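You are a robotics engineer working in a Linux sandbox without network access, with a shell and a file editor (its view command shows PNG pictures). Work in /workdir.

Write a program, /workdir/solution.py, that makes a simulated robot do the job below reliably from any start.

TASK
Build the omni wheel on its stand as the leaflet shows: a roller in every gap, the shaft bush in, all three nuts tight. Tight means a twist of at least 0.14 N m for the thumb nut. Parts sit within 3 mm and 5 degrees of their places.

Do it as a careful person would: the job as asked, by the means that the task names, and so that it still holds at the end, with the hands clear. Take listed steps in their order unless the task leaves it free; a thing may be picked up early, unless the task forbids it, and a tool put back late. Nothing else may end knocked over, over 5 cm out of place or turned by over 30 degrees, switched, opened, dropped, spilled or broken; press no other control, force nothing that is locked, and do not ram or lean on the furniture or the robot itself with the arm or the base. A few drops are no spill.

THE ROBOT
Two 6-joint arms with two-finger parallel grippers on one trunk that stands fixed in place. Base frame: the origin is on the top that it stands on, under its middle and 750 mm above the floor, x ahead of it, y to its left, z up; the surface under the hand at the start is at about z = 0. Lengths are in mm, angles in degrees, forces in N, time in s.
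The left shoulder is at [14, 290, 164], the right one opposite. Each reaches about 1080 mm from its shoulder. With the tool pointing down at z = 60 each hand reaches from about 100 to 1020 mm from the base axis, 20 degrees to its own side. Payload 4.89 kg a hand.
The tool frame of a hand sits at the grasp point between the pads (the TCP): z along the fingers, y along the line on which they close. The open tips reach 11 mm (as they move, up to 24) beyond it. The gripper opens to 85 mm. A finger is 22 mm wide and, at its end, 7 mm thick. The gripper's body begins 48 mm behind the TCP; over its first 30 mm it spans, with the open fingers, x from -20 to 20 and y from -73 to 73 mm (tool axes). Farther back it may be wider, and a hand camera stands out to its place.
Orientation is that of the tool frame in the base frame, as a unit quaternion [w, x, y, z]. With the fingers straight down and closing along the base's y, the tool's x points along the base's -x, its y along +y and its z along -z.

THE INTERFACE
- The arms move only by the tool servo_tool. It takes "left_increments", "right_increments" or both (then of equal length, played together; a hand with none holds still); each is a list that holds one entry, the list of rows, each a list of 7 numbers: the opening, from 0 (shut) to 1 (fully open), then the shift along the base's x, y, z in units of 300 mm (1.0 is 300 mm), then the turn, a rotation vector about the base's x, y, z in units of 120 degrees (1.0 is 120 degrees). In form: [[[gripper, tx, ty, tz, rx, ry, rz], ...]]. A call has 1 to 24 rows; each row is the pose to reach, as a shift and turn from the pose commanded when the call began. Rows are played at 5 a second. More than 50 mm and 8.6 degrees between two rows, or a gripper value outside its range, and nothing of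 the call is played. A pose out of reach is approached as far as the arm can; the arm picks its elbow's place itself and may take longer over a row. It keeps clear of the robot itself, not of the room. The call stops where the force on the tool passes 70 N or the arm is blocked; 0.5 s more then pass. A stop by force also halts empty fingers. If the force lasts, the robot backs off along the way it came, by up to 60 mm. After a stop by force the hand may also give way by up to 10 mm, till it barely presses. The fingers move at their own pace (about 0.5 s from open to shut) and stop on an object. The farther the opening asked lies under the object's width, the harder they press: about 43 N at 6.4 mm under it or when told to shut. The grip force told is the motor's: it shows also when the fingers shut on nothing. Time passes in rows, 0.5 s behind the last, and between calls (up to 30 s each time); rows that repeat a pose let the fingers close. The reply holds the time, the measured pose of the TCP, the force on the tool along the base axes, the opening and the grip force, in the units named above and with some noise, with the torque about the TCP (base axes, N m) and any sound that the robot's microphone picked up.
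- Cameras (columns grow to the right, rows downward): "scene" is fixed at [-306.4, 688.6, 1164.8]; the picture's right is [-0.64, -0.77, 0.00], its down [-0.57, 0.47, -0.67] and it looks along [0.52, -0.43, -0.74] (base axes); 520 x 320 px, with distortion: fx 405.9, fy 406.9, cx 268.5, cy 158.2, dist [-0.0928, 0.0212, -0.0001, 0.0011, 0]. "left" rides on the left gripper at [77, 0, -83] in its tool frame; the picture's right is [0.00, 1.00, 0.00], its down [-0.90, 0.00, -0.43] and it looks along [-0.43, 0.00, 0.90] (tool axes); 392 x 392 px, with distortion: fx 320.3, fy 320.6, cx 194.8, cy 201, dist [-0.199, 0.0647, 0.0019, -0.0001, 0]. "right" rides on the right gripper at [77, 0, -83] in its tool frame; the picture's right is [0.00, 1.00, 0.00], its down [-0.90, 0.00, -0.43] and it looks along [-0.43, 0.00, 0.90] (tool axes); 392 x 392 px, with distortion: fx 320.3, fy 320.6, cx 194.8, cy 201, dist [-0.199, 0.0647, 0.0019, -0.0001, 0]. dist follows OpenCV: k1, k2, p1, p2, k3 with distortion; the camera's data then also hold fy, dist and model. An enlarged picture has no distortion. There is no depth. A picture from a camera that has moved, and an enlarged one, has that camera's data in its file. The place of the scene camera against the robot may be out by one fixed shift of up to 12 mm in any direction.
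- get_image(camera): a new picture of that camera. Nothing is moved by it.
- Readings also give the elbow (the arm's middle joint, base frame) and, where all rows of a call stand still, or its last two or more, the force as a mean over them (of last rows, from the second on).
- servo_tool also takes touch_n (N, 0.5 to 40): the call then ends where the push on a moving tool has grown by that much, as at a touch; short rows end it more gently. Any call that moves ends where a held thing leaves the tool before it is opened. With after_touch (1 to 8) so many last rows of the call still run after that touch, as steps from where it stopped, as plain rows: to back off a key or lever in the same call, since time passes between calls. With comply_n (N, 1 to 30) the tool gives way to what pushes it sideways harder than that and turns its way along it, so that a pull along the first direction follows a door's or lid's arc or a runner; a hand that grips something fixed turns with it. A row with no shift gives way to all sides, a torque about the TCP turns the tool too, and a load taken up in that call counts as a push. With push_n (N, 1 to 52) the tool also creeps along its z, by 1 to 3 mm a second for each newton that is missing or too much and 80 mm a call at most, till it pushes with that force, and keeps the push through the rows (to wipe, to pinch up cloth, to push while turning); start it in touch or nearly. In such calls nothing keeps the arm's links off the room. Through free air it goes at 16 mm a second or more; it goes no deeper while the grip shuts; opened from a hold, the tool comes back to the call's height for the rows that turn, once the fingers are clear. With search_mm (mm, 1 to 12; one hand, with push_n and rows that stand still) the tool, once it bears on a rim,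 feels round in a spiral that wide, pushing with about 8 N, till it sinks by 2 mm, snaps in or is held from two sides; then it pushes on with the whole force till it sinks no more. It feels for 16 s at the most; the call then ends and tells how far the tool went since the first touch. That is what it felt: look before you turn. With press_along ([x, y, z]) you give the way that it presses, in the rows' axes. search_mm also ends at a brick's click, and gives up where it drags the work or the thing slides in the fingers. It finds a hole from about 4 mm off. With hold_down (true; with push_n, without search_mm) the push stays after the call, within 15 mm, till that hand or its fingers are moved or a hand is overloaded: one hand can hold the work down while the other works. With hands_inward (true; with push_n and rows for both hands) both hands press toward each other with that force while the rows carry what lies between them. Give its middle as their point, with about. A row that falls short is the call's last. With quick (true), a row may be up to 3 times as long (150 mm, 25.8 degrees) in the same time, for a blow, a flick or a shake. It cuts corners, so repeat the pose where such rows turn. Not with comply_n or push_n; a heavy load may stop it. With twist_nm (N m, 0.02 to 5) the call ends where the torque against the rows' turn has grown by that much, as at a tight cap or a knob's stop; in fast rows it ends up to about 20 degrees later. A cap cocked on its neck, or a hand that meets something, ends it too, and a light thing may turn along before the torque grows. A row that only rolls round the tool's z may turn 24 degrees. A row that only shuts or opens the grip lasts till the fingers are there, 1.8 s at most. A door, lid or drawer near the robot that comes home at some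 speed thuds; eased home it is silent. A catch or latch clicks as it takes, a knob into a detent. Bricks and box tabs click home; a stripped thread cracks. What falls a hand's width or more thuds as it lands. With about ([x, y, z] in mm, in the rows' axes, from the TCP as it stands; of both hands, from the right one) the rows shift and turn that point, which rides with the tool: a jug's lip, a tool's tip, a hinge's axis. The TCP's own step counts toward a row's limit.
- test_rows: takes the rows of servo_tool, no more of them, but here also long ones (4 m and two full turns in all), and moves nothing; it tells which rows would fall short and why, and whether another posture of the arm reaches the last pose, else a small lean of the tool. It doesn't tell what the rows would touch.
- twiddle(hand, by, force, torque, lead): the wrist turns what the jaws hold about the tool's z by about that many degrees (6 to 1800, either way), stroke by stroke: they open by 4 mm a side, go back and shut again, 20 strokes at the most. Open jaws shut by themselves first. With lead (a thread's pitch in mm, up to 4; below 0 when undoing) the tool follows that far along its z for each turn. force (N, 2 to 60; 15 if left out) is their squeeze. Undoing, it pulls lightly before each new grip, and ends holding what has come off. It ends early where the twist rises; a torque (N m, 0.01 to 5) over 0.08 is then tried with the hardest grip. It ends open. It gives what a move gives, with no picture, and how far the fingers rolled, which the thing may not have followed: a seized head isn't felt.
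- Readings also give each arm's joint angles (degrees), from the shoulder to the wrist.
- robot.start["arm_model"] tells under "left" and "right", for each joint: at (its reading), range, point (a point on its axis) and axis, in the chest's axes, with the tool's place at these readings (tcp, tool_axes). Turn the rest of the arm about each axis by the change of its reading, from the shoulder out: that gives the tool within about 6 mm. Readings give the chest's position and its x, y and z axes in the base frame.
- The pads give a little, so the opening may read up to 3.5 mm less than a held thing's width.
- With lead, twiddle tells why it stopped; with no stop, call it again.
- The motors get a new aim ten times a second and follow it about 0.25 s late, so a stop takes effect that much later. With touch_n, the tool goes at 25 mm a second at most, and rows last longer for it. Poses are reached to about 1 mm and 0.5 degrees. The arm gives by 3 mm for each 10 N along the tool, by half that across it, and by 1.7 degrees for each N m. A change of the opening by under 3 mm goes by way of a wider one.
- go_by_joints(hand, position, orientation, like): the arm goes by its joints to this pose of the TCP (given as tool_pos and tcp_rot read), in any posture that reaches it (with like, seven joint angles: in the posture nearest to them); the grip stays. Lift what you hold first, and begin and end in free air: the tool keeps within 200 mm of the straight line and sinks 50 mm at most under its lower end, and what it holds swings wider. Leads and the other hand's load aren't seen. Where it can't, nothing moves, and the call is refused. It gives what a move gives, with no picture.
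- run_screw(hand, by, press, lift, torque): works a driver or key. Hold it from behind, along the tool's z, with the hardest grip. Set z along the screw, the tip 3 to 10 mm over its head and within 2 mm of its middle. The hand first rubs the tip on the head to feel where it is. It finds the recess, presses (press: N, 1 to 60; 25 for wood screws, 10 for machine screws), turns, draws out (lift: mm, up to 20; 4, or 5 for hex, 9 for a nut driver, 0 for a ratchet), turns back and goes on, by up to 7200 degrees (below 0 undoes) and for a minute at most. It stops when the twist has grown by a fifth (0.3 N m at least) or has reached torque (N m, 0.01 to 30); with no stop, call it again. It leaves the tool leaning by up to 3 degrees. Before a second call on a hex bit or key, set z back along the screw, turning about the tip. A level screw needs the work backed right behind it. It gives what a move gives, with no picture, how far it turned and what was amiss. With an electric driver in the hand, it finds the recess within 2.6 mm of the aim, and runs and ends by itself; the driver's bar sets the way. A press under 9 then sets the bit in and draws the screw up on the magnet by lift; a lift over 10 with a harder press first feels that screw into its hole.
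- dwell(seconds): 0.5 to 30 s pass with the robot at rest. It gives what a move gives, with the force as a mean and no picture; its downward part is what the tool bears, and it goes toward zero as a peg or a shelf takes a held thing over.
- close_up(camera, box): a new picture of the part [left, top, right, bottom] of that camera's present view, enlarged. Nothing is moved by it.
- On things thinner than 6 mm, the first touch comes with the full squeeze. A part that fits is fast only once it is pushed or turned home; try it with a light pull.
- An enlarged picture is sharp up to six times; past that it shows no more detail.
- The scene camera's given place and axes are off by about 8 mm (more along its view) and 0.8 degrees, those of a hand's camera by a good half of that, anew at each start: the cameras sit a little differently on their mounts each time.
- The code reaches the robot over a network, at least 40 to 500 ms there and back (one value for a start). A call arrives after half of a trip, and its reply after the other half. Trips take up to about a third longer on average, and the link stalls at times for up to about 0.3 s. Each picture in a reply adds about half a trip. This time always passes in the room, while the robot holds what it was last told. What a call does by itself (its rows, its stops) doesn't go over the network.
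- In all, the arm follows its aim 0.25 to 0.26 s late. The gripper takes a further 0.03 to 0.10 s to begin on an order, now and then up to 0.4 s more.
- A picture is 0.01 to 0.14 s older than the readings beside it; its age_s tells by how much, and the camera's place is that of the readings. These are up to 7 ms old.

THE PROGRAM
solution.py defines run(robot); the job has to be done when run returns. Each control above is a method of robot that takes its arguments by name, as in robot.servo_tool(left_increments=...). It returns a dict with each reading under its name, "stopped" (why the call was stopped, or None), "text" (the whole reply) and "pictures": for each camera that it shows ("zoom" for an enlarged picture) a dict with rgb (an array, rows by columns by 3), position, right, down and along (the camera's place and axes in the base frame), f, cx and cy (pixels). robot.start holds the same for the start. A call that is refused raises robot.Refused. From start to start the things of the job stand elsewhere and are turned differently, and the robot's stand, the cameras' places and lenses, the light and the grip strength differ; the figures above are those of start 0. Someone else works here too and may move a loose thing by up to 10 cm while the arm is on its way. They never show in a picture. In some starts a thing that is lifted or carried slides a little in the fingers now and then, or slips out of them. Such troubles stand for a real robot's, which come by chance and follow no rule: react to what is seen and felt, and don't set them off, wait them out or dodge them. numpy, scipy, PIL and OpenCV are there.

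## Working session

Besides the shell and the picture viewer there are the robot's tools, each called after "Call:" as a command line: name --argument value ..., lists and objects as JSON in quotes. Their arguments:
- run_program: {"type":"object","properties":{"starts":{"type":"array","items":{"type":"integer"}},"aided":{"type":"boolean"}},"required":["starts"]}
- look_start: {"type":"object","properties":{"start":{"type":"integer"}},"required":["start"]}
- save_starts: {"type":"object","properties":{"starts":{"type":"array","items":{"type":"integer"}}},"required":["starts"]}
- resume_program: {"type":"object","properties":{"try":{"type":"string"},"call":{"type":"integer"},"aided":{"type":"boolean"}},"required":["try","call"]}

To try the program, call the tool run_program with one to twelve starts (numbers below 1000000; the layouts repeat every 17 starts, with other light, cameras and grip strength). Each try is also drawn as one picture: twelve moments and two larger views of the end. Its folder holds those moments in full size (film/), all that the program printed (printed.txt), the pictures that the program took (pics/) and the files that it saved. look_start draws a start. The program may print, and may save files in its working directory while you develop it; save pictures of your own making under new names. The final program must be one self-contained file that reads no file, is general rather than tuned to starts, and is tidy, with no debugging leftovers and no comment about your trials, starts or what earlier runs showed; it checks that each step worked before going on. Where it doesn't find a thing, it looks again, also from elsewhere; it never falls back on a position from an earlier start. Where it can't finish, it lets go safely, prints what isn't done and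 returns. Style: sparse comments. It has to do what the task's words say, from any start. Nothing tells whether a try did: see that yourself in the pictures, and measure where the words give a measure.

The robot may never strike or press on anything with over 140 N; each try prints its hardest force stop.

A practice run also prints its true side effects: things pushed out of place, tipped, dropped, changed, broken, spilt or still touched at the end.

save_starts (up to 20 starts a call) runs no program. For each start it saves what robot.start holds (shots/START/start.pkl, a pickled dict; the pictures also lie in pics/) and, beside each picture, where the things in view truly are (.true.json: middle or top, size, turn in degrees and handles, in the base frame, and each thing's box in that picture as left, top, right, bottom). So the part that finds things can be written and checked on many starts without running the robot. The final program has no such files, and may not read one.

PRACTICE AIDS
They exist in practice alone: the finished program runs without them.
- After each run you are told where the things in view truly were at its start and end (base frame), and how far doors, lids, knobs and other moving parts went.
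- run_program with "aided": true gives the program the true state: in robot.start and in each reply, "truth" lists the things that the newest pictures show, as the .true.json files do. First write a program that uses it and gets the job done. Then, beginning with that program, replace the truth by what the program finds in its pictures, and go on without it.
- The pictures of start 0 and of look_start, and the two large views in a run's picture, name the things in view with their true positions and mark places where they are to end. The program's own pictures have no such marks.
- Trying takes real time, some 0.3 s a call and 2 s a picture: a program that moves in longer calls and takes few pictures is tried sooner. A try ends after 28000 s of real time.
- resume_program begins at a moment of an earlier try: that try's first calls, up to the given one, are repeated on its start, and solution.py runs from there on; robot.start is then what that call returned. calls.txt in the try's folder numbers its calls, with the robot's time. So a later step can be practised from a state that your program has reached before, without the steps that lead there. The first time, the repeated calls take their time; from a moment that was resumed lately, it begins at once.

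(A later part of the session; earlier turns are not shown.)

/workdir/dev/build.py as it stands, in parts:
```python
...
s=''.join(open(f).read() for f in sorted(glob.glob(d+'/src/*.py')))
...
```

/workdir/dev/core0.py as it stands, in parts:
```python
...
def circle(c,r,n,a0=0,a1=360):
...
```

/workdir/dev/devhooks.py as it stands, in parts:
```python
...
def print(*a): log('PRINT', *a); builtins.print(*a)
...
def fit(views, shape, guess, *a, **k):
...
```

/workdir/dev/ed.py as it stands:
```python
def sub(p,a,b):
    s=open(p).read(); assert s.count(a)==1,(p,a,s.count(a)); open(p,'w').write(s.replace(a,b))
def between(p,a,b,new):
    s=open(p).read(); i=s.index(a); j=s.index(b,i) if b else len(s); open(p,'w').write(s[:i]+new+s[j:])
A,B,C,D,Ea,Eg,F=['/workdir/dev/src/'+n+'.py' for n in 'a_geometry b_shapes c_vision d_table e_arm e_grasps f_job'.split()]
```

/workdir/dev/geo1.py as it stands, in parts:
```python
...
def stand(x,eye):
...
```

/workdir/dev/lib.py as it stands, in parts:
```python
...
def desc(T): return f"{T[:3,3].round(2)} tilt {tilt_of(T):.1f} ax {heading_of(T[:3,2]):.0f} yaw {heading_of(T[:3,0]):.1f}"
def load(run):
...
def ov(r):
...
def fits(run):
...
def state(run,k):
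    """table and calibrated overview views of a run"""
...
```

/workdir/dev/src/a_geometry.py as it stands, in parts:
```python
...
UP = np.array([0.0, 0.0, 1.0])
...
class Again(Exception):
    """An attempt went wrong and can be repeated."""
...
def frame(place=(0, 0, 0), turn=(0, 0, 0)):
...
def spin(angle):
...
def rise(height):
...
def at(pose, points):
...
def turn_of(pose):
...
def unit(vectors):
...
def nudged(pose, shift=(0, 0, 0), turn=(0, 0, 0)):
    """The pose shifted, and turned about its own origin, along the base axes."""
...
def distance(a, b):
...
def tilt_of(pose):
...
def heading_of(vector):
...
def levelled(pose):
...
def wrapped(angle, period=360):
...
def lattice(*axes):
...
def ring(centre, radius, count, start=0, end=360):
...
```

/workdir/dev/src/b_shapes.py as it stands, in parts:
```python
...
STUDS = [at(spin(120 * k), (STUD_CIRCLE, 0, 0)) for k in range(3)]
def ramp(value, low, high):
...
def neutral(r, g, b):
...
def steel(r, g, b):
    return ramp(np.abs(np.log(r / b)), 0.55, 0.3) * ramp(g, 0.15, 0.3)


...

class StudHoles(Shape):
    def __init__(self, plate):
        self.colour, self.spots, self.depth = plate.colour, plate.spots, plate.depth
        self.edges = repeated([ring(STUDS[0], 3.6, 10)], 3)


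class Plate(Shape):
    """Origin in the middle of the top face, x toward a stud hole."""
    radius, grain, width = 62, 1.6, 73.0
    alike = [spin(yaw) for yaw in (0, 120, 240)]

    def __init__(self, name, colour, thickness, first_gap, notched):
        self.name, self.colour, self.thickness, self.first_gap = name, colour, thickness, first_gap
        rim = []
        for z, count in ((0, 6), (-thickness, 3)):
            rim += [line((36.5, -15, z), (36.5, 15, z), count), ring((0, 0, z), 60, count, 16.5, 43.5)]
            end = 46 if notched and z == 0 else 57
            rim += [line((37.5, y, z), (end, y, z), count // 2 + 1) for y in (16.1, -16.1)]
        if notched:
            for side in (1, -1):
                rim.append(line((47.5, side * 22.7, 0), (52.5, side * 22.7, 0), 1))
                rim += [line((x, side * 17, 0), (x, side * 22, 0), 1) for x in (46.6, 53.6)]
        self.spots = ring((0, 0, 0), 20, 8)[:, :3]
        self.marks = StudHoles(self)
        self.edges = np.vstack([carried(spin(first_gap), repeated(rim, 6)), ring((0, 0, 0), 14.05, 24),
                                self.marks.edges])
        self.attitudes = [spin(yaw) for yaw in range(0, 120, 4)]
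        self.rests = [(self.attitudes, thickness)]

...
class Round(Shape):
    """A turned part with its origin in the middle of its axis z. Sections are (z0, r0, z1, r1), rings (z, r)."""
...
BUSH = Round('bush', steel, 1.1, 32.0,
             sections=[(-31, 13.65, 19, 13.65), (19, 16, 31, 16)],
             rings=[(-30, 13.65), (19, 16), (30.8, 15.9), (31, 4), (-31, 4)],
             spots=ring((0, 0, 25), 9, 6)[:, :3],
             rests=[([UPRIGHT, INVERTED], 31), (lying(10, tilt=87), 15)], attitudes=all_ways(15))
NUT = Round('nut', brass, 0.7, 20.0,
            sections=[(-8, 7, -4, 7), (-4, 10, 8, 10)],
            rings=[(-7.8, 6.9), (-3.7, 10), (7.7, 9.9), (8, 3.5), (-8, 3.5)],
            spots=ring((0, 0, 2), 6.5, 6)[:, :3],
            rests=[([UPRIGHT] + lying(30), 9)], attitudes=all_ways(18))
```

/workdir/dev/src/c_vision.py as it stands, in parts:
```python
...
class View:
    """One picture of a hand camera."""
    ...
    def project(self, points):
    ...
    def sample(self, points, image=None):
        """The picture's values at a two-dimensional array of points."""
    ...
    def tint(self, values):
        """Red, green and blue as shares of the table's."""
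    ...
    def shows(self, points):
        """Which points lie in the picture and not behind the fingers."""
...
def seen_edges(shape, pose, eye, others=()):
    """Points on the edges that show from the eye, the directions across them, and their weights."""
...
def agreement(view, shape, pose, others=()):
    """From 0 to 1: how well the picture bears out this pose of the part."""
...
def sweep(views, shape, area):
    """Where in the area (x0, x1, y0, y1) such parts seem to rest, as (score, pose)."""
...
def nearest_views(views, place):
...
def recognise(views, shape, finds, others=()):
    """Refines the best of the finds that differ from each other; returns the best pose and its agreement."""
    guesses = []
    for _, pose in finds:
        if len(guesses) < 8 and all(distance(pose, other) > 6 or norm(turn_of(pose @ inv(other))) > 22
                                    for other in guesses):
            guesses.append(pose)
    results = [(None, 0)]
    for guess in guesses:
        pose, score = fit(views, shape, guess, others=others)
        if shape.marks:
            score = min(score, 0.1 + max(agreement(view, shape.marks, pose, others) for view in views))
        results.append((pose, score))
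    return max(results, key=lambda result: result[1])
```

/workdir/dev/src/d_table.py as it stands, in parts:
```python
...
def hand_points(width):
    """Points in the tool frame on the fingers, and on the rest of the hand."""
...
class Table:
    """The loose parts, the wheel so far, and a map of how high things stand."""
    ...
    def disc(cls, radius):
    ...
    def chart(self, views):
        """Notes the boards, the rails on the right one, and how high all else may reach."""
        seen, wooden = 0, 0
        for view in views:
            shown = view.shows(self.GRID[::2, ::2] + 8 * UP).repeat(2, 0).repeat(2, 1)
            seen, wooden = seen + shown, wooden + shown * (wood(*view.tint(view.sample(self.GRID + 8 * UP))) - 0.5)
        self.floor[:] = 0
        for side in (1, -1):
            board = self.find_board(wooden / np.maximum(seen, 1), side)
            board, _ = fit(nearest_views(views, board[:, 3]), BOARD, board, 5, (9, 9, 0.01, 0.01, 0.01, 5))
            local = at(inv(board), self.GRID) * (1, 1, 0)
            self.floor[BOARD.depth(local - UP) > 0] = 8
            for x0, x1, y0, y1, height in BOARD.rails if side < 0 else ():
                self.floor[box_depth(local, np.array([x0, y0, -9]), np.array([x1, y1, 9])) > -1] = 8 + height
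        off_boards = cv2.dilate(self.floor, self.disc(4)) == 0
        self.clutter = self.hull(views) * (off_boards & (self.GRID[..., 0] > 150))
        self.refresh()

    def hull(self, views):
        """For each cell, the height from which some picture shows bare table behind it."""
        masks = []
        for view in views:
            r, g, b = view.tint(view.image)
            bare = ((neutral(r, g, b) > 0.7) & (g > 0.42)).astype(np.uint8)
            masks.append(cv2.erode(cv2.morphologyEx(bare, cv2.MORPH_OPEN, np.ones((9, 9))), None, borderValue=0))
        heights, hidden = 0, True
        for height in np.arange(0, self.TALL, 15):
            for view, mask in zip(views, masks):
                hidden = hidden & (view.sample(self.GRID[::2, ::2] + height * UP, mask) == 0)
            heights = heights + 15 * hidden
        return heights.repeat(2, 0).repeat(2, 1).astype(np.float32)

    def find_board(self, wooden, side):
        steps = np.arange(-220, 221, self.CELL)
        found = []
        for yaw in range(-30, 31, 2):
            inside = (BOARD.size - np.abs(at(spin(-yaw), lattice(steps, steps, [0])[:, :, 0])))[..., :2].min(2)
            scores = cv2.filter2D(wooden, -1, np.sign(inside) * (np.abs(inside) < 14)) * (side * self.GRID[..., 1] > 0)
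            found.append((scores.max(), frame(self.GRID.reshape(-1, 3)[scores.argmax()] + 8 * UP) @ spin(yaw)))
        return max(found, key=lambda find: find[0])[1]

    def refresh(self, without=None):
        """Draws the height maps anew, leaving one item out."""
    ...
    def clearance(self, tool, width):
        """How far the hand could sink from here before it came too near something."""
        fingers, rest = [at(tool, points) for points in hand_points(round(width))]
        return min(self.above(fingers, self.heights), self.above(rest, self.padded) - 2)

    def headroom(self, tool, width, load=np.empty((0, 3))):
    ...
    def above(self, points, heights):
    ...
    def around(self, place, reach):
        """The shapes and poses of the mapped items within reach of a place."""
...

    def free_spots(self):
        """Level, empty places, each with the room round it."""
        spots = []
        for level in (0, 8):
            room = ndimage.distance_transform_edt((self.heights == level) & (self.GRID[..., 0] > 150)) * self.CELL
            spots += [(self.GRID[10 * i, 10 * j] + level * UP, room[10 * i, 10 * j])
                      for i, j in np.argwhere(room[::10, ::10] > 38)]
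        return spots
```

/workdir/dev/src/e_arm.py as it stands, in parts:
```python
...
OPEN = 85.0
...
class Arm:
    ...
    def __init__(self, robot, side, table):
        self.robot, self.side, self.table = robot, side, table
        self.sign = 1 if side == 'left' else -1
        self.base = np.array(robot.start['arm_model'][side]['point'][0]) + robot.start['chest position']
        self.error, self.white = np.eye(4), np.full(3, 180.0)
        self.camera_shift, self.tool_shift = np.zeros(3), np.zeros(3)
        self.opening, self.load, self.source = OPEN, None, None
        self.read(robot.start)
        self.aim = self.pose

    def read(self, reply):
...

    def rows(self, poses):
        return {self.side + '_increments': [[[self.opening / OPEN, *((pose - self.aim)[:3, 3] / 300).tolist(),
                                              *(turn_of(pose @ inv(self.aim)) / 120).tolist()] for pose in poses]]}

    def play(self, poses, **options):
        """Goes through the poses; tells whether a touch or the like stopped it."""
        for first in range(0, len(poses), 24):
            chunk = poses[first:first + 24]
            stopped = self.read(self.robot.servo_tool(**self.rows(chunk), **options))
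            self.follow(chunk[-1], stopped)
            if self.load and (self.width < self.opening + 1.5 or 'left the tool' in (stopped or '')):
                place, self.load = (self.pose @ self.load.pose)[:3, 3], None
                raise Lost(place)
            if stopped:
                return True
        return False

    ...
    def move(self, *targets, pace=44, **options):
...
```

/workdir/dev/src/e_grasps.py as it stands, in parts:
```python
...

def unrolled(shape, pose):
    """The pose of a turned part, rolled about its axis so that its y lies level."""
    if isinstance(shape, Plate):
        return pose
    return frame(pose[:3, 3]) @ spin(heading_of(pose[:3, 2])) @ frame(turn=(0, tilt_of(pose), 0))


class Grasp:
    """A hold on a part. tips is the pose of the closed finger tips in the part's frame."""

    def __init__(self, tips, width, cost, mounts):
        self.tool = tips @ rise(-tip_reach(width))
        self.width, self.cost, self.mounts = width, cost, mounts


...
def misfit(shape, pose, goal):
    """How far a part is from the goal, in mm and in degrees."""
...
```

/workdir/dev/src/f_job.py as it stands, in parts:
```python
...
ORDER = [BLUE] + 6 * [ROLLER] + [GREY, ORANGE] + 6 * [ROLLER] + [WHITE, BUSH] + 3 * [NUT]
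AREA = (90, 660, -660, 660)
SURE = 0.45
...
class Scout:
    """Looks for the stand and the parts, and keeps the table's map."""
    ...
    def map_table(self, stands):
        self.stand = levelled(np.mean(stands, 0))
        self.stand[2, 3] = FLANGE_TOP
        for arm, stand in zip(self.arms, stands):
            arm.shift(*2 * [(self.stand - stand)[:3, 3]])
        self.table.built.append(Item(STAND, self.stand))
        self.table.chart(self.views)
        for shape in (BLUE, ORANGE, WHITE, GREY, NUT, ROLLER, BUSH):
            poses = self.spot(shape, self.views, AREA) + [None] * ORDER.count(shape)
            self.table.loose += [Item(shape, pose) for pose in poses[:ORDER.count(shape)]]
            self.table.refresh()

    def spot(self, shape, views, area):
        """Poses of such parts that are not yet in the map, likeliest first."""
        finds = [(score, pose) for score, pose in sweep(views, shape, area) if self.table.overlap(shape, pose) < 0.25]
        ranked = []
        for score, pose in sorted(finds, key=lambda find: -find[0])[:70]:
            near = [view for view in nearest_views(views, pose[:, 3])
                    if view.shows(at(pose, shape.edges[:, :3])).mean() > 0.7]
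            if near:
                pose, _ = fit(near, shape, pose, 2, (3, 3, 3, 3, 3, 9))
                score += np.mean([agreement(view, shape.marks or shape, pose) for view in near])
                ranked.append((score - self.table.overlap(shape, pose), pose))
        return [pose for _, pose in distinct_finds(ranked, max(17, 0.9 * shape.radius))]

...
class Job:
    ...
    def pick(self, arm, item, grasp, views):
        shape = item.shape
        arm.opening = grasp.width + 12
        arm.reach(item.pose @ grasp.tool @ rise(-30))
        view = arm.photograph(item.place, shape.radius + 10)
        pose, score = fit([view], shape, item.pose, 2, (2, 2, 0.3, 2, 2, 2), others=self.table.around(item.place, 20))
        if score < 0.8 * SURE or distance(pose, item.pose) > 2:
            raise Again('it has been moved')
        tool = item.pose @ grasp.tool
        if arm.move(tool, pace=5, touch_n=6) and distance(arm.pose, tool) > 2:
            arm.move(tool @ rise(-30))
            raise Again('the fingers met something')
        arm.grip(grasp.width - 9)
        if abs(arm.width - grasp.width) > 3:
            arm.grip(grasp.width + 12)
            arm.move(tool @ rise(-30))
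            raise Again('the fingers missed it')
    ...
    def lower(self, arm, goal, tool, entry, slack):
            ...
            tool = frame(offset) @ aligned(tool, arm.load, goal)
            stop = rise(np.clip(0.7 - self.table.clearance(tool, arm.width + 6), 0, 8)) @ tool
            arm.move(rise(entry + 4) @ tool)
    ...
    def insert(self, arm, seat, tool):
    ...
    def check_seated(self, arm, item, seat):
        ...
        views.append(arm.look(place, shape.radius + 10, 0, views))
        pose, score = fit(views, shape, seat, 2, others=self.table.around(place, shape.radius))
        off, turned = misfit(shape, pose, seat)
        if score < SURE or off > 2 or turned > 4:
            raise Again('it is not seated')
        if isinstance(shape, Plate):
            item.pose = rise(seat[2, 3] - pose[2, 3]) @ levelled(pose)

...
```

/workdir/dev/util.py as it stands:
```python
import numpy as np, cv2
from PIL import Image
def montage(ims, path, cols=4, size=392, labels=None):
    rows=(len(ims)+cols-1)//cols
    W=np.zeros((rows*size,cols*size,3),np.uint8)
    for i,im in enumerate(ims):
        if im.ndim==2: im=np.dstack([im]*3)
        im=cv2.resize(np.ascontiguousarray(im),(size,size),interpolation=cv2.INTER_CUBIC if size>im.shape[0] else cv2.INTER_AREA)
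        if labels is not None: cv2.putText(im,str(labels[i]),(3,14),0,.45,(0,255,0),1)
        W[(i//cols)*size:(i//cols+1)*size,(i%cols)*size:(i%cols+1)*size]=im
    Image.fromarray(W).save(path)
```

View /tmp/s.png

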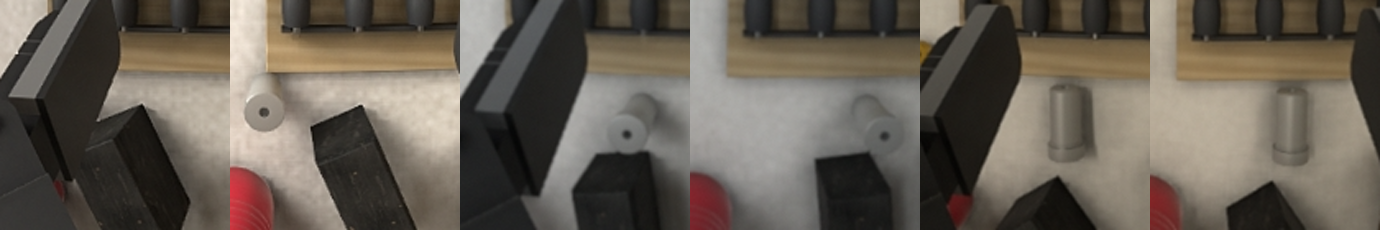

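```bash
cd /workdir/dev; python3 - <<'E'
from ed import *
between(Ea,'    def rows(','    def play','''    def rows(self, poses):
        rows, last = [], np.zeros(3)
        for pose in poses:
            turn = turn_of(pose @ inv(self.aim))
            last = min(turn, turn - 360 * unit(turn), key=lambda option: norm(option - last))
            rows.append(np.r_[self.opening / OPEN, (pose - self.aim)[:3, 3] / 300, last / 120].tolist())
        return {self.side + '_increments': [rows]}

''')
sub(D,'''        fingers, rest = [at(tool, points) for points in hand_points(round(width))]
        return min(self.above(fingers, self.heights), self.above(rest, self.padded) - 2)
''','''        return min(self.finger_room(tool, width), self.above(at(tool, hand_points(round(width))[1]), self.padded) - 2)

    def finger_room(self, tool, width):
        return self.above(at(tool, hand_points(round(width))[0]), self.heights)
''')
sub(F,"self.table.clearance(tool, arm.width + 6), 0, 8)","self.table.finger_room(tool, arm.width + 6), 0, 8)")
between(D,'        off_boards =','    def find_board','''        off_boards = cv2.dilate(self.floor, self.disc(4)) == 0
        self.clutter[:] = self.TALL * (off_boards & (self.GRID[..., 0] > 150))
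        self.carve(views)
        self.refresh()

    def carve(self, views):
        """Lowers the clutter to the height from which some picture shows bare table behind it."""
        masks = []
        for view in views:
            r, g, b = view.tint(view.image)
            patches, _ = ndimage.label(ndimage.binary_erosion((neutral(r, g, b) > 0.7) & (g > 0.42), iterations=2))
            masks.append(((np.bincount(patches.flat)[patches] > 0.04 * patches.size) & (patches > 0)).astype(np.uint8))
        heights, hidden = 0, True
        for height in np.arange(0, self.TALL, 15):
            for view, mask in zip(views, masks):
                hidden = hidden & (view.sample(self.GRID[::2, ::2] + height * UP, mask) == 0)
            heights = heights + 15 * hidden
        self.clutter[:] = np.minimum(self.clutter, heights.repeat(2, 0).repeat(2, 1))

''')
between(D,'    def free_spots',None,'''    def free_spots(self):
        """Empty places on the boards, each with the room round it."""
        room = ndimage.distance_transform_edt(self.heights == 8)[::10, ::10] * self.CELL
        return [(self.GRID[10 * i, 10 * j] + 8 * UP, room[i, j]) for i, j in np.argwhere(room > 30)]


''')
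between(Eg,'def unrolled','class Grasp','''def unrolled(shape, pose):
    """The pose without a slight tilt; a turned part is also rolled about its axis so that its y lies level."""
    tilt = tilt_of(pose)
    if isinstance(shape, Plate):
        return levelled(pose) if tilt < 0.8 else pose
    if abs(wrapped(tilt, 90)) < 2.5:
        tilt -= wrapped(tilt, 90)
    return frame(pose[:3, 3]) @ spin(heading_of(pose[:3, 2])) @ frame(turn=(0, tilt, 0))


''')
sub(F,'''        if score < 0.8 * SURE or distance(pose, item.pose) > 2:
            raise Again('it has been moved')
        tool = item.pose @ grasp.tool
        if arm.move(tool, pace=5''','''        if score < 0.8 * SURE or distance(pose, item.pose) > 3:
            raise Again('it has been moved')
        item.pose = nudged(item.pose, (pose - item.pose)[:3, 3])
        tool = item.pose @ grasp.tool
        arm.move(tool @ rise(-20))
        if arm.move(tool, pace=5''')
between(B,'class StudHoles','class Plate','''class Holes(Shape):
    def __init__(self, part, edges):
        self.colour, self.spots, self.depth, self.edges = part.colour, part.spots, part.depth, np.vstack(edges)


''')
sub(B,"StudHoles(self)","Holes(self, [ring(stud, 3.6, 10) for stud in STUDS])")
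sub(B,"NUT = Round(","BUSH.marks = Holes(BUSH, [ring((0, 0, z), 4, 16) for z in (31, -31)])\nNUT = Round(")
sub(B,"ramp(g, 0.15, 0.3)","ramp(g, 0.22, 0.4)")
sub(C,"        if shape.marks:\n","        if isinstance(shape, Plate):\n")
sub(F,'''                score += np.mean([agreement(view, shape.marks or shape, pose) for view in near])
''','''                for part in filter(None, (shape, shape.marks)):
                    score += np.mean([agreement(view, part, pose) for view in near])
''')
sub(F,'''            poses = self.spot(shape, self.views, AREA) + [None] * ORDER.count(shape)
''','''            y = self.stand[1, 3]
            side = (y - 60, AREA[3]) if isinstance(shape, Plate) else (AREA[2], y + 130)
            poses = self.spot(shape, self.views, AREA[:2] + side) + [None] * ORDER.count(shape)
''')
sub(F,'''        pose, score = fit(views, shape, seat, 2, others=self.table.around(place, shape.radius))
        off, turned = misfit(shape, pose, seat)
        if score < SURE or off > 2 or turned > 4:
''','''        others = self.table.around(place, shape.radius)
        pose, _ = fit(views, shape, seat, 2, (5, 5, 5, 2, 2, 2), others=others)
        off, turned = misfit(shape, pose, seat)
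        if np.mean([agreement(view, shape, pose, others) for view in views]) < 0.8 * SURE or off > 2.4 or turned > 4.5:
''')
E
cat > t9.py <<'E'
from lib import *
ims=[]
for r in ('010_start2',1,5,14,15):
    if isinstance(r,str): _,V,O,st=state(r,1); T=st['stand']
    else: O,T=ov(r)
    t=Table(); s=Scout([],t); s.views=O; t0=time.time(); s.map_table([T]); t1=time.time(); t.refresh(t.loose[-1])
    print(r,round(t1-t0),[desc(i.pose) for i in t.loose[2:7]]); print('    ',[desc(p) for p in s.spot(BUSH,O,(90,660,-660,T[1,3]+130))[:3]])
    t.refresh(); ims.append(cv2.applyColorMap((np.sqrt(t.heights/300)*255).astype('u1'),cv2.COLORMAP_JET)[100:420,60:660,::-1])
ims.append(ims[0]*0)
Image.fromarray(np.vstack([np.hstack(ims[i:i+2]) for i in (0,2,4)])).save('/tmp/p.png')
E
python3 t9.py; python3 build.py 010_start2 12
```

```text
010_start2 51 ['[435.01 246.11  18.21] tilt 0.9 ax 51 yaw 16.5', '[429.32 423.46  17.61] tilt 1.1 ax -13 yaw 115.5', '[343.48 -45.21   5.79] tilt 3.1 ax 173 yaw -0.0', '[ 316.34 -148.37   14.17] tilt 0.5 ax -88 yaw -0.1', '[ 195.29 -244.29    6.59] tilt 4.8 ax -43 yaw -0.0']
     ['[ 328.55 -103.28   18.24] tilt 89.4 ax 88 yaw 92.5', '[ 413.57 -104.67    9.23] tilt 90.2 ax 91 yaw -90.3', '[ 629.04 -305.05   24.14] tilt 91.7 ax 91 yaw -88.4']
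1 37 ['[442.2  164.29  16.7 ] tilt 1.2 ax 22 yaw 73.9', '[418.98 386.92  17.33] tilt 0.5 ax -69 yaw 17.1', '[ 306.02 -521.7     8.8 ] tilt 2.8 ax 12 yaw 0.1', '[448.83 -68.81  12.3 ] tilt 7.2 ax 169 yaw -0.3', '[ 228.63 -155.72    4.89] tilt 3.3 ax -13 yaw -0.2']
     ['[ 569.05 -475.38   23.9 ] tilt 89.4 ax 98 yaw 101.8', '[ 228.39 -452.13   17.13] tilt 88.9 ax -89 yaw -87.4', '[ 444.73 -182.96   21.62] tilt 92.2 ax -179 yaw 0.9']
5 40 ['[437.17 223.37  18.31] tilt 0.5 ax 117 yaw 32.9', '[434.77 379.23  18.16] tilt 0.6 ax 55 yaw 112.8', '[ 199.38 -162.36    8.4 ] tilt 3.0 ax 18 yaw 0.1', '[ 536.92 -220.57    8.28] tilt 4.7 ax 177 yaw 0.0', '[ 519.89 -269.08   14.94] tilt 1.4 ax 34 yaw -0.0']
     ['[ 226.99 -405.94   16.86] tilt 94.6 ax -90 yaw 89.8', '[ 494.56 -153.02   15.84] tilt 96.0 ax 88 yaw -93.6', '[ 284.48 -405.8    16.95] tilt 94.1 ax -90 yaw 89.5']
14 39 ['[439.61 147.67  19.62] tilt 1.6 ax -63 yaw 30.9', '[432.52 384.68  17.4 ] tilt 4.6 ax 98 yaw 88.7', '[ 328.24 -517.83    7.08] tilt 1.8 ax -100 yaw -0.1', '[ 238.11 -293.91   14.51] tilt 2.8 ax -164 yaw -0.0', '[ 240.55 -160.12    4.72] tilt 7.2 ax -1 yaw 0.1']
     ['[ 440.57 -453.34   21.  ] tilt 87.6 ax -90 yaw -89.8', '[ 490.9  -454.17   23.15] tilt 89.2 ax -90 yaw -90.4', '[ 297.41 -188.69   15.38] tilt 93.4 ax -0 yaw 179.6']
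15 39 ['[441.31 184.05  17.76] tilt 0.3 ax -20 yaw 35.7', '[431.27 339.78  17.57] tilt 0.4 ax 28 yaw 115.8', '[ 237.31 -153.28    5.41] tilt 1.8 ax -139 yaw -0.2', '[233.02 -87.92   6.16] tilt 2.7 ax 9 yaw 0.2', '[ 489.99 -522.82   15.45] tilt 5.2 ax 158 yaw 0.1']
     ['[ 496.14 -454.15   23.12] tilt 88.9 ax -92 yaw -90.1', '[ 455.99 -453.49   23.47] tilt 86.4 ax -91 yaw -90.6', '[ 444.49 -197.65   21.52] tilt 93.8 ax 179 yaw -1.0']
resume at call 373
1508 lines
```

View /tmp/p.png

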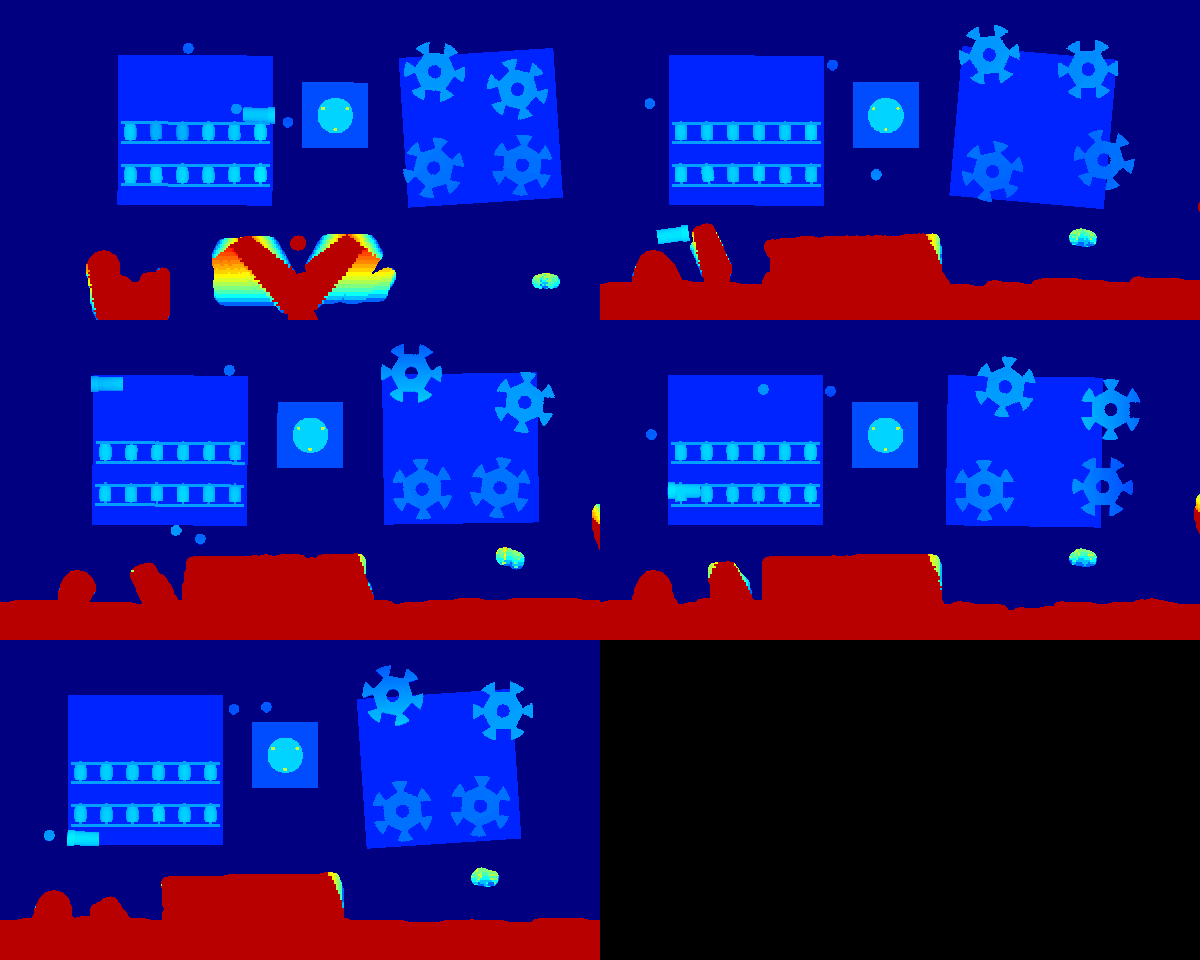

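Call:
resume_program --try "010_start2" --call 373

```text
start 2: the program ran to its end; ended at 454 s after 2 calls; force stops 0; side effects: none; picture: runs/011_start2/film.png
truly, at the start (base frame, mm): roller carrier middle [278.0, 414.0, 16.0], turned -74.0 degrees; rubber roller middle [450.0, -100.0, 22.0], turned -90.0 degrees; rubber roller middle [450.0, -152.0, 22.0], turned -90.0 degrees; rubber roller middle [450.0, -204.0, 22.0], turned -90.0 degrees; rubber roller middle [450.0, -256.0, 22.0], turned -90.0 degrees; rubber roller middle [450.0, -308.0, 22.0], turned -90.0 degrees; rubber roller middle [450.0, -360.0, 22.0], turned -90.0 degrees; carrier cover middle [430.0, 425.0, 13.0], turned -94.0 degrees; roller carrier middle [243.0, 249.0, 16.0], turned 25.0 degrees; rubber roller middle [365.0, -100.0, 22.0], turned -90.0 degrees; rubber roller middle [365.0, -152.0, 22.0], turned -90.0 degrees; rubber roller middle [365.0, -204.0, 22.0], turned -90.0 degrees; rubber roller middle [365.0, -256.0, 22.0], turned -90.0 degrees; rubber roller middle [365.0, -308.0, 22.0], turned -90.0 degrees; rubber roller middle [365.0, -360.0, 22.0], turned -90.0 degrees; carrier cover middle [436.0, 248.0, 13.0], turned -73.0 degrees
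truly, at the end (base frame, mm): roller carrier middle [330.0, 49.0, 42.0], turned -90.0 degrees; rubber roller middle [355.0, 92.0, 73.0], turned -121.0 degrees; rubber roller middle [450.0, -152.0, 22.0], turned -90.0 degrees; rubber roller middle [373.0, 75.0, 47.0], turned -150.0 degrees; rubber roller middle [286.0, 74.0, 47.0], turned -30.0 degrees; rubber roller middle [330.0, 99.0, 47.0], turned 90.0 degrees; carrier cover middle [329.0, 50.0, 55.0], turned 150.0 degrees; roller carrier middle [330.0, 49.0, 68.0], turned 30.0 degrees; rubber roller middle [365.0, -100.0, 22.0], turned -90.0 degrees; rubber roller middle [379.0, 49.0, 73.0], turned 180.0 degrees; rubber roller middle [365.0, -204.0, 22.0], turned -90.0 degrees; rubber roller middle [365.0, -308.0, 22.0], turned -90.0 degrees; carrier cover middle [436.0, 248.0, 13.0], turned -73.0 degrees; shaft bush middle [442.0, -437.0, 31.0], turned -60.0 degrees; thumb nut middle [317.0, -147.0, 16.0], turned 111.0 degrees; thumb nut middle [196.0, -244.0, 8.0], turned 115.0 degrees
~^^^^^^^^^^^^^^^^
  File "solution.py", line 1449, in _ph
    v = _photo(s, target, radius); v.n = _N[0]
  File "solution.py", line 954, in photograph
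    lens = View(self.robot.start['pictures'][self.side], self, self.width)
                ~~~~~~~~~~~~~~~~~~~~~~~~~~~~^^^^^^^^^^^
KeyError: 'right'
```

```bash
cd /workdir/dev; python3 - <<'E'
from ed import *
sub(Ea,'''        lens = View(self.robot.start['pictures'][self.side], self, self.width)
        local''','''        lens = View(self.first_picture, self, self.width)
        local''')
sub(Ea,'''        self.error, self.white =''','''        self.first_picture = robot.start['pictures'].get(side)
        self.error, self.white =''')
sub(D,'''            patches, _ = ndimage.label(ndimage.binary_erosion((neutral(r, g, b) > 0.7) & (g > 0.42), iterations=2))
''','''            bare = ((neutral(r, g, b) > 0.7) & (g > 0.42)).astype(np.uint8)
            for finger in np.split(hand_points(round(view.width))[0], 2):
                cv2.fillConvexPoly(bare, cv2.convexHull(view.project(at(view.tool, finger)).astype(np.int32)), 0)
            patches, _ = ndimage.label(ndimage.binary_erosion(bare, iterations=2))
''')
E
cat > t9.py <<'E'
from lib import *
ims=[]
for r,tr in (('010_start2',(442,-437)),(1,(540,-480)),(5,(225,-278)),(14,(540,-362)),(15,(547,-385))):
    if isinstance(r,str): _,V,O,st=state(r,1); T=st['stand']
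    else: O,T=ov(r)
    F=[(s,p) for s,p in sweep(O,BUSH,(tr[0]-68,tr[0]+68,tr[1]-68,tr[1]+68)) if norm(p[:2,3]-tr)<22 and (abs(p[2,2])>.9)==(r!=15)][:1]
    for s,p in F:
        near=[v for v in nearest_views(O,p[:,3]) if v.shows(at(p,BUSH.edges[:,:3])).mean()>0.7]
        q,_=fit(near,BUSH,p,2,(3,3,3,3,3,9))
        print(r,round(float(s),2),desc(p),'->',desc(q),[np.array([agreement(v,BUSH,q),agreement(v,BUSH.marks,q),v.tint(v.sample(at(q,BUSH.spots)[None]))[1].mean()]) for v in near])
        for v in near:
            u=v.project(q[None,:3,3])[0]; M=np.array([[4,0,160-4*u[0]],[0,4,160-4*u[1]]]); im=cv2.warpAffine(v.rgb,M,(320,320),flags=cv2.INTER_CUBIC)
            for w in v.project(seen_edges(BUSH,q,v.eye)[0]): cv2.circle(im,tuple(np.rint((w-u)*4+160).astype(int).tolist()),1,(0,255,0),-1)
            ims.append(im)
montage(ims,'/tmp/s.png',6,230)
E
python3 t9.py; python3 build.py 010_start2 12
```

```text
010_start2 0.4 [ 442.2 -439.    31. ] tilt 180.0 ax -90 yaw 0.0 -> [ 442.11 -438.23   35.37] tilt 178.2 ax 65 yaw 0.2 [array([0.43, 0.  , 0.9 ]), array([0.42, 0.  , 0.86]), array([0.42, 0.  , 0.79])]
1 0.31 [ 520.4 -485.3   39. ] tilt 0.0 ax 0 yaw 0.0 -> [ 521.24 -484.19   37.15] tilt 0.2 ax -88 yaw 0.0 [array([0.51, 0.  , 0.82])]
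5 0.35 [ 235.1 -276.7   39. ] tilt 0.0 ax 0 yaw 0.0 -> [ 234.28 -276.24   36.99] tilt 1.1 ax -100 yaw -0.2 [array([0.52, 0.  , 0.94]), array([0.44, 0.  , 0.92]), array([0.53, 0.  , 1.13])]
14 0.41 [ 539.1 -361.8   31. ] tilt 0.0 ax 0 yaw 0.0 -> [ 539.71 -361.71   31.29] tilt 0.5 ax 74 yaw 0.1 [array([0.56, 0.  , 0.72]), array([0.46, 0.  , 0.6 ])]
15 0.52 [ 547.2 -384.8   15. ] tilt 87.0 ax 0 yaw 0.0 -> [ 546.87 -385.09   15.6 ] tilt 87.6 ax -0 yaw -0.3 [array([0.6 , 0.  , 0.63]), array([0.69, 0.  , 0.61])]
resume at call 373
1512 lines
```

View /tmp/s.png

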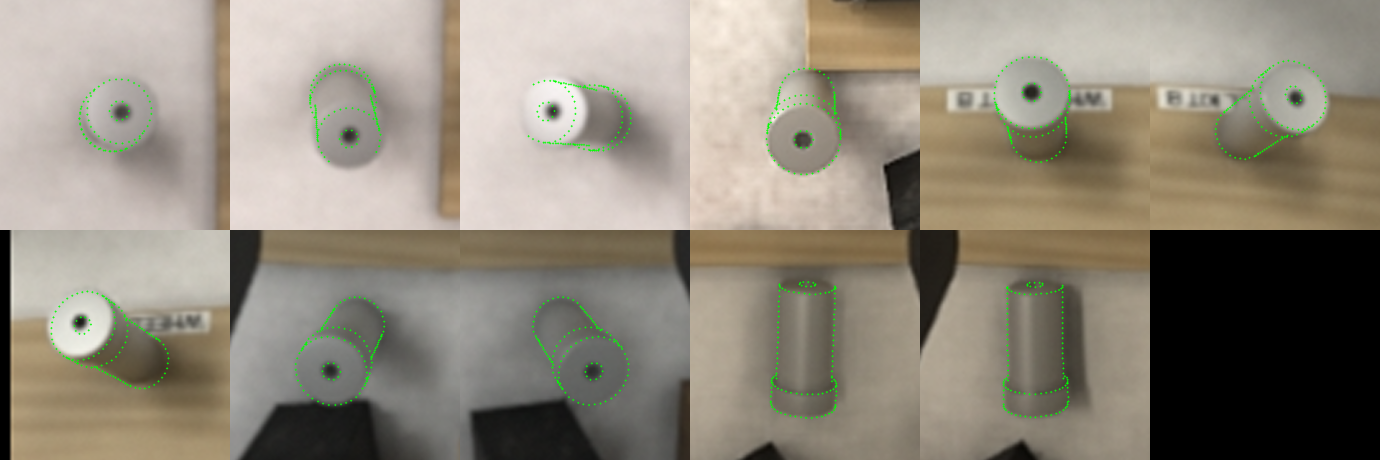

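```bash
cd /workdir/dev; python3 - <<'E'
from ed import *
sub(B,"ring((0, 0, z), 4, 16) for","ring((0, 0, z), 4, 32) for")
sub(B,"spots=ring((0, 0, 25), 9, 6)[:, :3]","spots=np.vstack([ring((0, 0, z), 9, 4)[:, :3] for z in (-18, 4, 25)])")
E
cat > t9.py <<'E'
from lib import *
ims=[]
for r in ('010_start2',1,5,14,15):
    if isinstance(r,str): _,V,O,st=state(r,1); T=st['stand']
    else: O,T=ov(r)
    t=Table(); s=Scout([],t); s.views=O; t0=time.time(); s.map_table([T]); t1=time.time()
    print(r,round(t1-t0),desc(t.loose[-1].pose))
    t.refresh(); ims.append(cv2.applyColorMap((np.sqrt(t.heights/300)*255).astype('u1'),cv2.COLORMAP_JET)[100:420,60:660,::-1])
Image.fromarray(ims[0]).save('/tmp/p.png')
E
(python3 t9.py > /tmp/t9.txt &) ; python3 build.py 010_start2 12; python3 - <<'E'
import pickle,numpy as np,sys
sys.path.insert(0,'/workdir/dev')
from lib import *
V=load('010_start2'); ks=sorted(V)
p='/workdir/runs/010_start2/state12.z'; st=pickle.loads(zlib.decompress(open(p,'rb').read()))
st['arms'][0]['first_picture']=V[ks[0]].r['pic']; st['arms'][1]['first_picture']=V[ks[6]].r['pic']
os.makedirs('/workdir/runs/x',exist_ok=True); open('/workdir/runs/x/state12.z','wb').write(zlib.compress(pickle.dumps(st)))
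E
python3 build.py x 12
```

```text
resume at call 373
1512 lines
resume at call 373
1512 lines
```

Call:
resume_program --try "010_start2" --call 373

```text
start 2: the program ran to its end; ended at 731 s after 237 calls; force stops 0; side effects: wheel nut1 is still touched; picture: runs/012_start2/film.png
truly, at the start (base frame, mm): roller carrier middle [278.0, 414.0, 16.0], turned -74.0 degrees; rubber roller middle [450.0, -100.0, 22.0], turned -90.0 degrees; rubber roller middle [450.0, -152.0, 22.0], turned -90.0 degrees; rubber roller middle [450.0, -204.0, 22.0], turned -90.0 degrees; rubber roller middle [450.0, -256.0, 22.0], turned -90.0 degrees; rubber roller middle [450.0, -308.0, 22.0], turned -90.0 degrees; rubber roller middle [450.0, -360.0, 22.0], turned -90.0 degrees; carrier cover middle [430.0, 425.0, 13.0], turned -94.0 degrees; roller carrier middle [243.0, 249.0, 16.0], turned 25.0 degrees; rubber roller middle [365.0, -100.0, 22.0], turned -90.0 degrees; rubber roller middle [365.0, -152.0, 22.0], turned -90.0 degrees; rubber roller middle [365.0, -204.0, 22.0], turned -90.0 degrees; rubber roller middle [365.0, -256.0, 22.0], turned -90.0 degrees; rubber roller middle [365.0, -308.0, 22.0], turned -90.0 degrees; rubber roller middle [365.0, -360.0, 22.0], turned -90.0 degrees; carrier cover middle [436.0, 248.0, 13.0], turned -73.0 degrees
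truly, at the end (base frame, mm): roller carrier middle [330.0, 49.0, 42.0], turned -90.0 degrees; rubber roller middle [355.0, 92.0, 73.0], turned -120.0 degrees; rubber roller middle [279.0, 50.0, 73.0], turned -180.0 degrees; rubber roller middle [373.0, 24.0, 47.0], turned 150.0 degrees; rubber roller middle [286.0, 74.0, 47.0], turned -30.0 degrees; rubber roller middle [330.0, 99.0, 47.0], turned 90.0 degrees; carrier cover middle [329.0, 50.0, 55.0], turned 150.0 degrees; roller carrier middle [330.0, 49.0, 68.0], turned 30.0 degrees; rubber roller middle [355.0, 6.0, 73.0], turned -61.0 degrees; rubber roller middle [379.0, 49.0, 73.0], turned 180.0 degrees; rubber roller middle [305.0, 6.0, 73.0], turned -120.0 degrees; rubber roller middle [287.0, 24.0, 47.0], turned -150.0 degrees; rubber roller middle [305.0, 93.0, 73.0], turned 119.0 degrees; rubber roller middle [330.0, 0.0, 47.0], turned 90.0 degrees; carrier cover middle [330.0, 49.0, 81.0], turned -90.0 degrees; shaft bush middle [330.0, 50.0, 67.0], turned 1.0 degrees
py", line 1237, in install
    if self.attempt(item, seat):
       ~~~~~~~~~~~~^^^^^^^^^^^^
  File "solution.py", line 1256, in attempt
    self.screw_on(arm, seat, tool)
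    ~~~~~~~~~~~~~^^^^^^^^^^^^^^^^^
  File "solution.py", line 1390, in screw_on
    raise Failed('stop')
<run_path>.Failed: stop
```

```bash
cd /workdir/dev; cat /tmp/t9.txt; grep -E "PRINT|<" ../runs/012_start2/log.txt | cut -c1-220 | head; sed -n '/STEP 15/,/Traceback/p' ../runs/012_start2/log.txt | cut -c1-220; tail -3 ../runs/012_start2/calls.txt | cut -c1-150
```

```text
010_start2 52 [ 359.18 -333.88   19.44] tilt 91.9 ax 176 yaw 2.3
1 40 [ 569.05 -475.38   23.9 ] tilt 89.4 ax 98 yaw 101.8
5 39 [ 578.83 -220.49   18.25] tilt 90.5 ax -88 yaw 96.8
14 36 [ 539.65 -361.71   31.47] tilt 0.5 ax 75 yaw 0.1
15 36 [ 496.11 -454.16   23.24] tilt 88.9 ax -92 yaw -90.2
  File "solution.py", line 1503, in <lambda>
<run_path>.Failed: stop
[449 534s] === STEP 15 roller real 45
[455 538s]   examine right roller [ 363.6 -100.4   24.6] 10 [452, 455] -> [365.04 -99.13  21.43] tilt 89.1 ax 1 yaw -84.9 score 0.74
[456 538s]   plan seat pick [ 0. -0. 91.] put [  0.   0. 119.] [-27.15   0.     0.  ]
[459 540s]   fit pick roller [459] [364.77 -98.88  21.46] tilt 89.4 ax 1 yaw -0.5 d [-0.27  0.24  0.03] [-0.  -0.6  0.5] score 0.81
[462 544s]   grip 21.0 -> 30.0 [364.8  -99.22  48.87] err [ 0.03 -0.3   0.25] F [-0.7  0.2  1.3]
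[466 548s]   fit measure_load roller [466] [353.64   6.12 100.03] tilt 90.0 ax 29 yaw 121.7 d [-0.3  -0.52  0.3 ] [ 0.1  0.1 -0.2] score 0.87
[469 553s]   grip 37.0 -> 37.3 [354.7    6.38 100.17] err [ 0.4  -0.06  0.06] F [ 0.1 -0.9  0.2]
[474 557s]   fit check_seated roller [471, 474] [354.23   6.39  72.78] tilt 90.4 ax -151 yaw 29.4 d [ 0.44  0.18 -0.22] [ 0.2 -0.4 -0.4] score 0.77
[474 557s] === STEP 16 white cover real 58
[482 566s]   examine left white cover [434.7 246.4  18.3] 10 [479, 482] -> [435.91 248.08  17.57] tilt 0.1 ax -2 yaw 16.6 score 0.89
[483 566s]   plan seat pick [  0.  -0. -13.] put [  0.  -0. -30.] [-0.    0.    9.02]
[486 568s]   fit pick white cover [486] [436.6  248.3   17.83] tilt 0.0 ax -77 yaw 16.5 d [0.69 0.23 0.25] [ 0.   0.  -0.1] score 0.90
[489 572s]   grip 64.0 -> 73.1 [436.58 248.6   27.65] err [-0.07  0.32  0.76] F [-0.6 -0.5  4.8]
[493 576s]   fit measure_load white cover [493] [330.44  51.53 118.58] tilt 0.4 ax 3 yaw -0.6 d [-0.31  1.47 -0.06] [ 0.   0.3 -0.2] score 0.87
[496 582s]   grip 80.1 -> 80.0 [330.48  48.4   97.45] err [ 0.19 -0.11 -0.05] F [0.3 0.2 0.1]
[501 585s]   fit check_seated white cover [498, 501] [330.14  49.45  86.11] tilt 0.1 ax -48 yaw -0.7 d [ 0.2  -0.25  0.11] [ 0.1  0.1 -0.3] score 0.83
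[501 585s] === STEP 17 bush real 75
[507 590s]   examine left bush [572.6 262.8  20.9] 10 [504, 507] -> [583.39 272.93  10.31] tilt 64.3 ax -86 yaw -84.9 score 0.18
[513 595s]   examine left bush [572.6 262.8  32.5] 45 [510, 513] -> [590.13 297.44  17.36] tilt 90.9 ax -87 yaw 133.6 score 0.45
[519 600s]   examine left bush [590.1 297.4  17.4] 10 [516, 519] -> [600.91 304.9   21.64] tilt 118.9 ax 84 yaw -92.1 score 0.26
[531 613s]   examine left bush [606.1 336.2  17.3] 10 [528, 531] -> [598.33 325.42  25.01] tilt 99.0 ax -81 yaw 100.6 score 0.21
[537 619s]   examine left bush [612.3 291.6  17.6] 10 [534, 537] -> [621.96 295.33  32.8 ] tilt 139.8 ax 84 yaw -94.2 score 0.31
[567 673s]   examine right bush [ 442.2 -437.1   32. ] 10 [564, 567] -> [ 442.7  -437.31   30.55] tilt 0.2 ax 12 yaw 0.8 score 0.73
[568 673s]   plan seat pick [  0.  -0. -18.] put [ 0. -0. 45.] [-0.    0.   44.96]
[571 677s]   fit pick bush [571] [ 442.97 -437.31   30.48] tilt 0.3 ax -7 yaw 12.0 d [ 0.27  0.   -0.07] [ 0.   0.3 -0. ] score 0.76
[574 681s]   grip 23.0 -> 31.4 [ 443.2  -437.32   75.77] err [ 0.2  -0.01  0.31] F [ 0.6 -0.2  0.5]
[578 687s]   fit measure_load bush [578] [329.89  50.97 138.78] tilt 0.6 ax 82 yaw 74.7 d [-0.42 -0.22  0.12] [-0.9  0.1  0. ] score 0.75
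[581 694s]   grip 38.4 -> 38.3 [330.1   49.58 119.17] err [-0.29  0.12  0.34] F [-0.6 -0.1  0.8]
[584 698s]   grip 0.0 -> 0.0 [330.    49.58 156.97] err [ 0.06 -0.12  0.13] F [-1.   0.  -0.4]
[590 705s]   fit check_seated bush [587, 590] [330.08  49.83  66.23] tilt 0.3 ax 72 yaw -0.4 d [ 0.14  0.14 -0.77] [-0.3  0.1 -0. ] score 0.70
[590 705s] === STEP 18 nut real 178
[596 712s]   examine right nut [343.3 -45.1   7.4] 10 [593, 596] -> [344.6  -44.6    7.11] tilt 2.7 ax 94 yaw 60.0 score 0.57
[597 712s]   plan seat pick [-3. -0. 94.] put [ 0. -0. 45.] [-0.    0.   22.82]
[601 719s]   fit pick nut [601] [343.68 -43.42   7.07] tilt 2.4 ax 95 yaw 94.4 d [-0.92  1.17 -0.04] [ 0.3  0.  -0. ] score 0.81
[604 724s]   grip 11.0 -> 19.1 [342.8  -42.52  30.07] err [-0.73 -0.14  0.2 ] F [-0.3 -0.4  0. ]
[608 728s]   fit measure_load nut [608] [358.66  51.72 114.74] tilt 0.2 ax 56 yaw 44.9 d [ 0.64  2.02 -2.7 ] [-0.1  0.2 -0. ] score 0.84
[610 731s] Traceback (most recent call last):
608 728.1 s close_up
609 729.1 s servo_tool
610 730.6 s servo_tool
```

```bash
cd /workdir/dev; python3 show.py 012_start2 593 596 601 608 578 587 590 564
```

```text
(no output)
```

View /tmp/s.png

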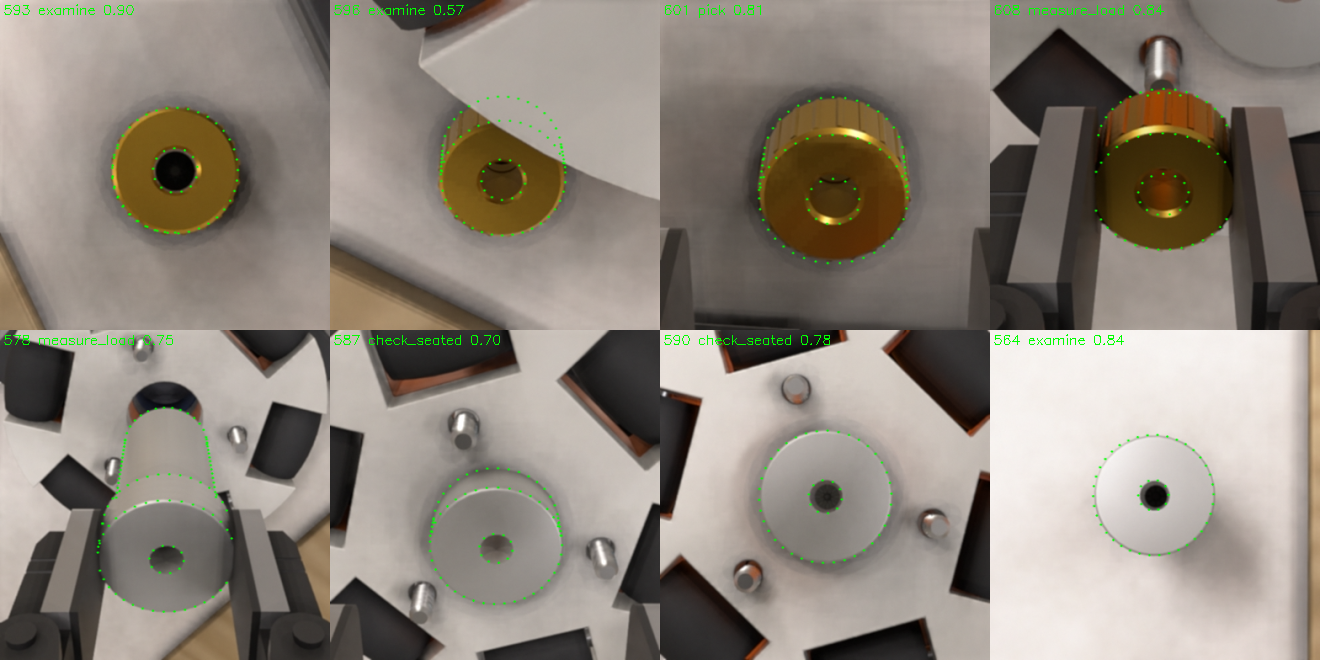

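```bash
cd /workdir/dev; cat > t10.py <<'E'
from lib import *
V=load('012_start2'); F=fits('012_start2'); ims=[]
for n in (593,601,608):
    f=[f for f in F if n in f[2]][-1]; v=V[n]
    P=f[4] if n!=608 else f[3]
    P,_=fit([v],NUT,levelled(P),2,(3,3,.01,.01,.01,.01)); print(desc(P),v.eye,v.focal)
    P=P@spin(heading_of(at(inv(P),v.eye)))
    st=np.arange(-12,12,.04); im=cv2.remap(v.rgb,v.project(at(P,lattice(-st+3,st,[8])[:,:,0])).astype('f4'),None,cv2.INTER_CUBIC)
    for r in (3,3.5,4,9,9.5,10):
        for a in np.radians(np.arange(0,360,15)): cv2.circle(im,(int(round(300+25*r*np.cos(a))),int(round(375+25*r*np.sin(a)))),1,(0,255,0),-1)
    for z in (6,4,2,0,-2,-4):
        q=np.array([10,0,z]); e=at(inv(P),v.eye); q=q+(e-q)*(8-z)/(e[2]-z); cv2.circle(im,(300,int(375-25*q[0])),2,(255,0,0),-1)
    ims.append(im)
Image.fromarray(np.hstack(ims)).save('/tmp/s.png')
E
python3 t10.py
```

```text
[344.64 -44.24   7.11] tilt 0.0 ax -126 yaw 60.0 [345.59 -45.57 214.04] [1501.4 1501.4]
[343.72 -43.29   7.07] tilt 0.0 ax 54 yaw 94.4 [ 347.56 -114.77  151.42] [1364.8 1364.8]
[357.29  50.52 117.43] tilt 0.0 ax 36 yaw 44.9 [301.45  -2.71 228.33] [1110.4 1110.4]
```

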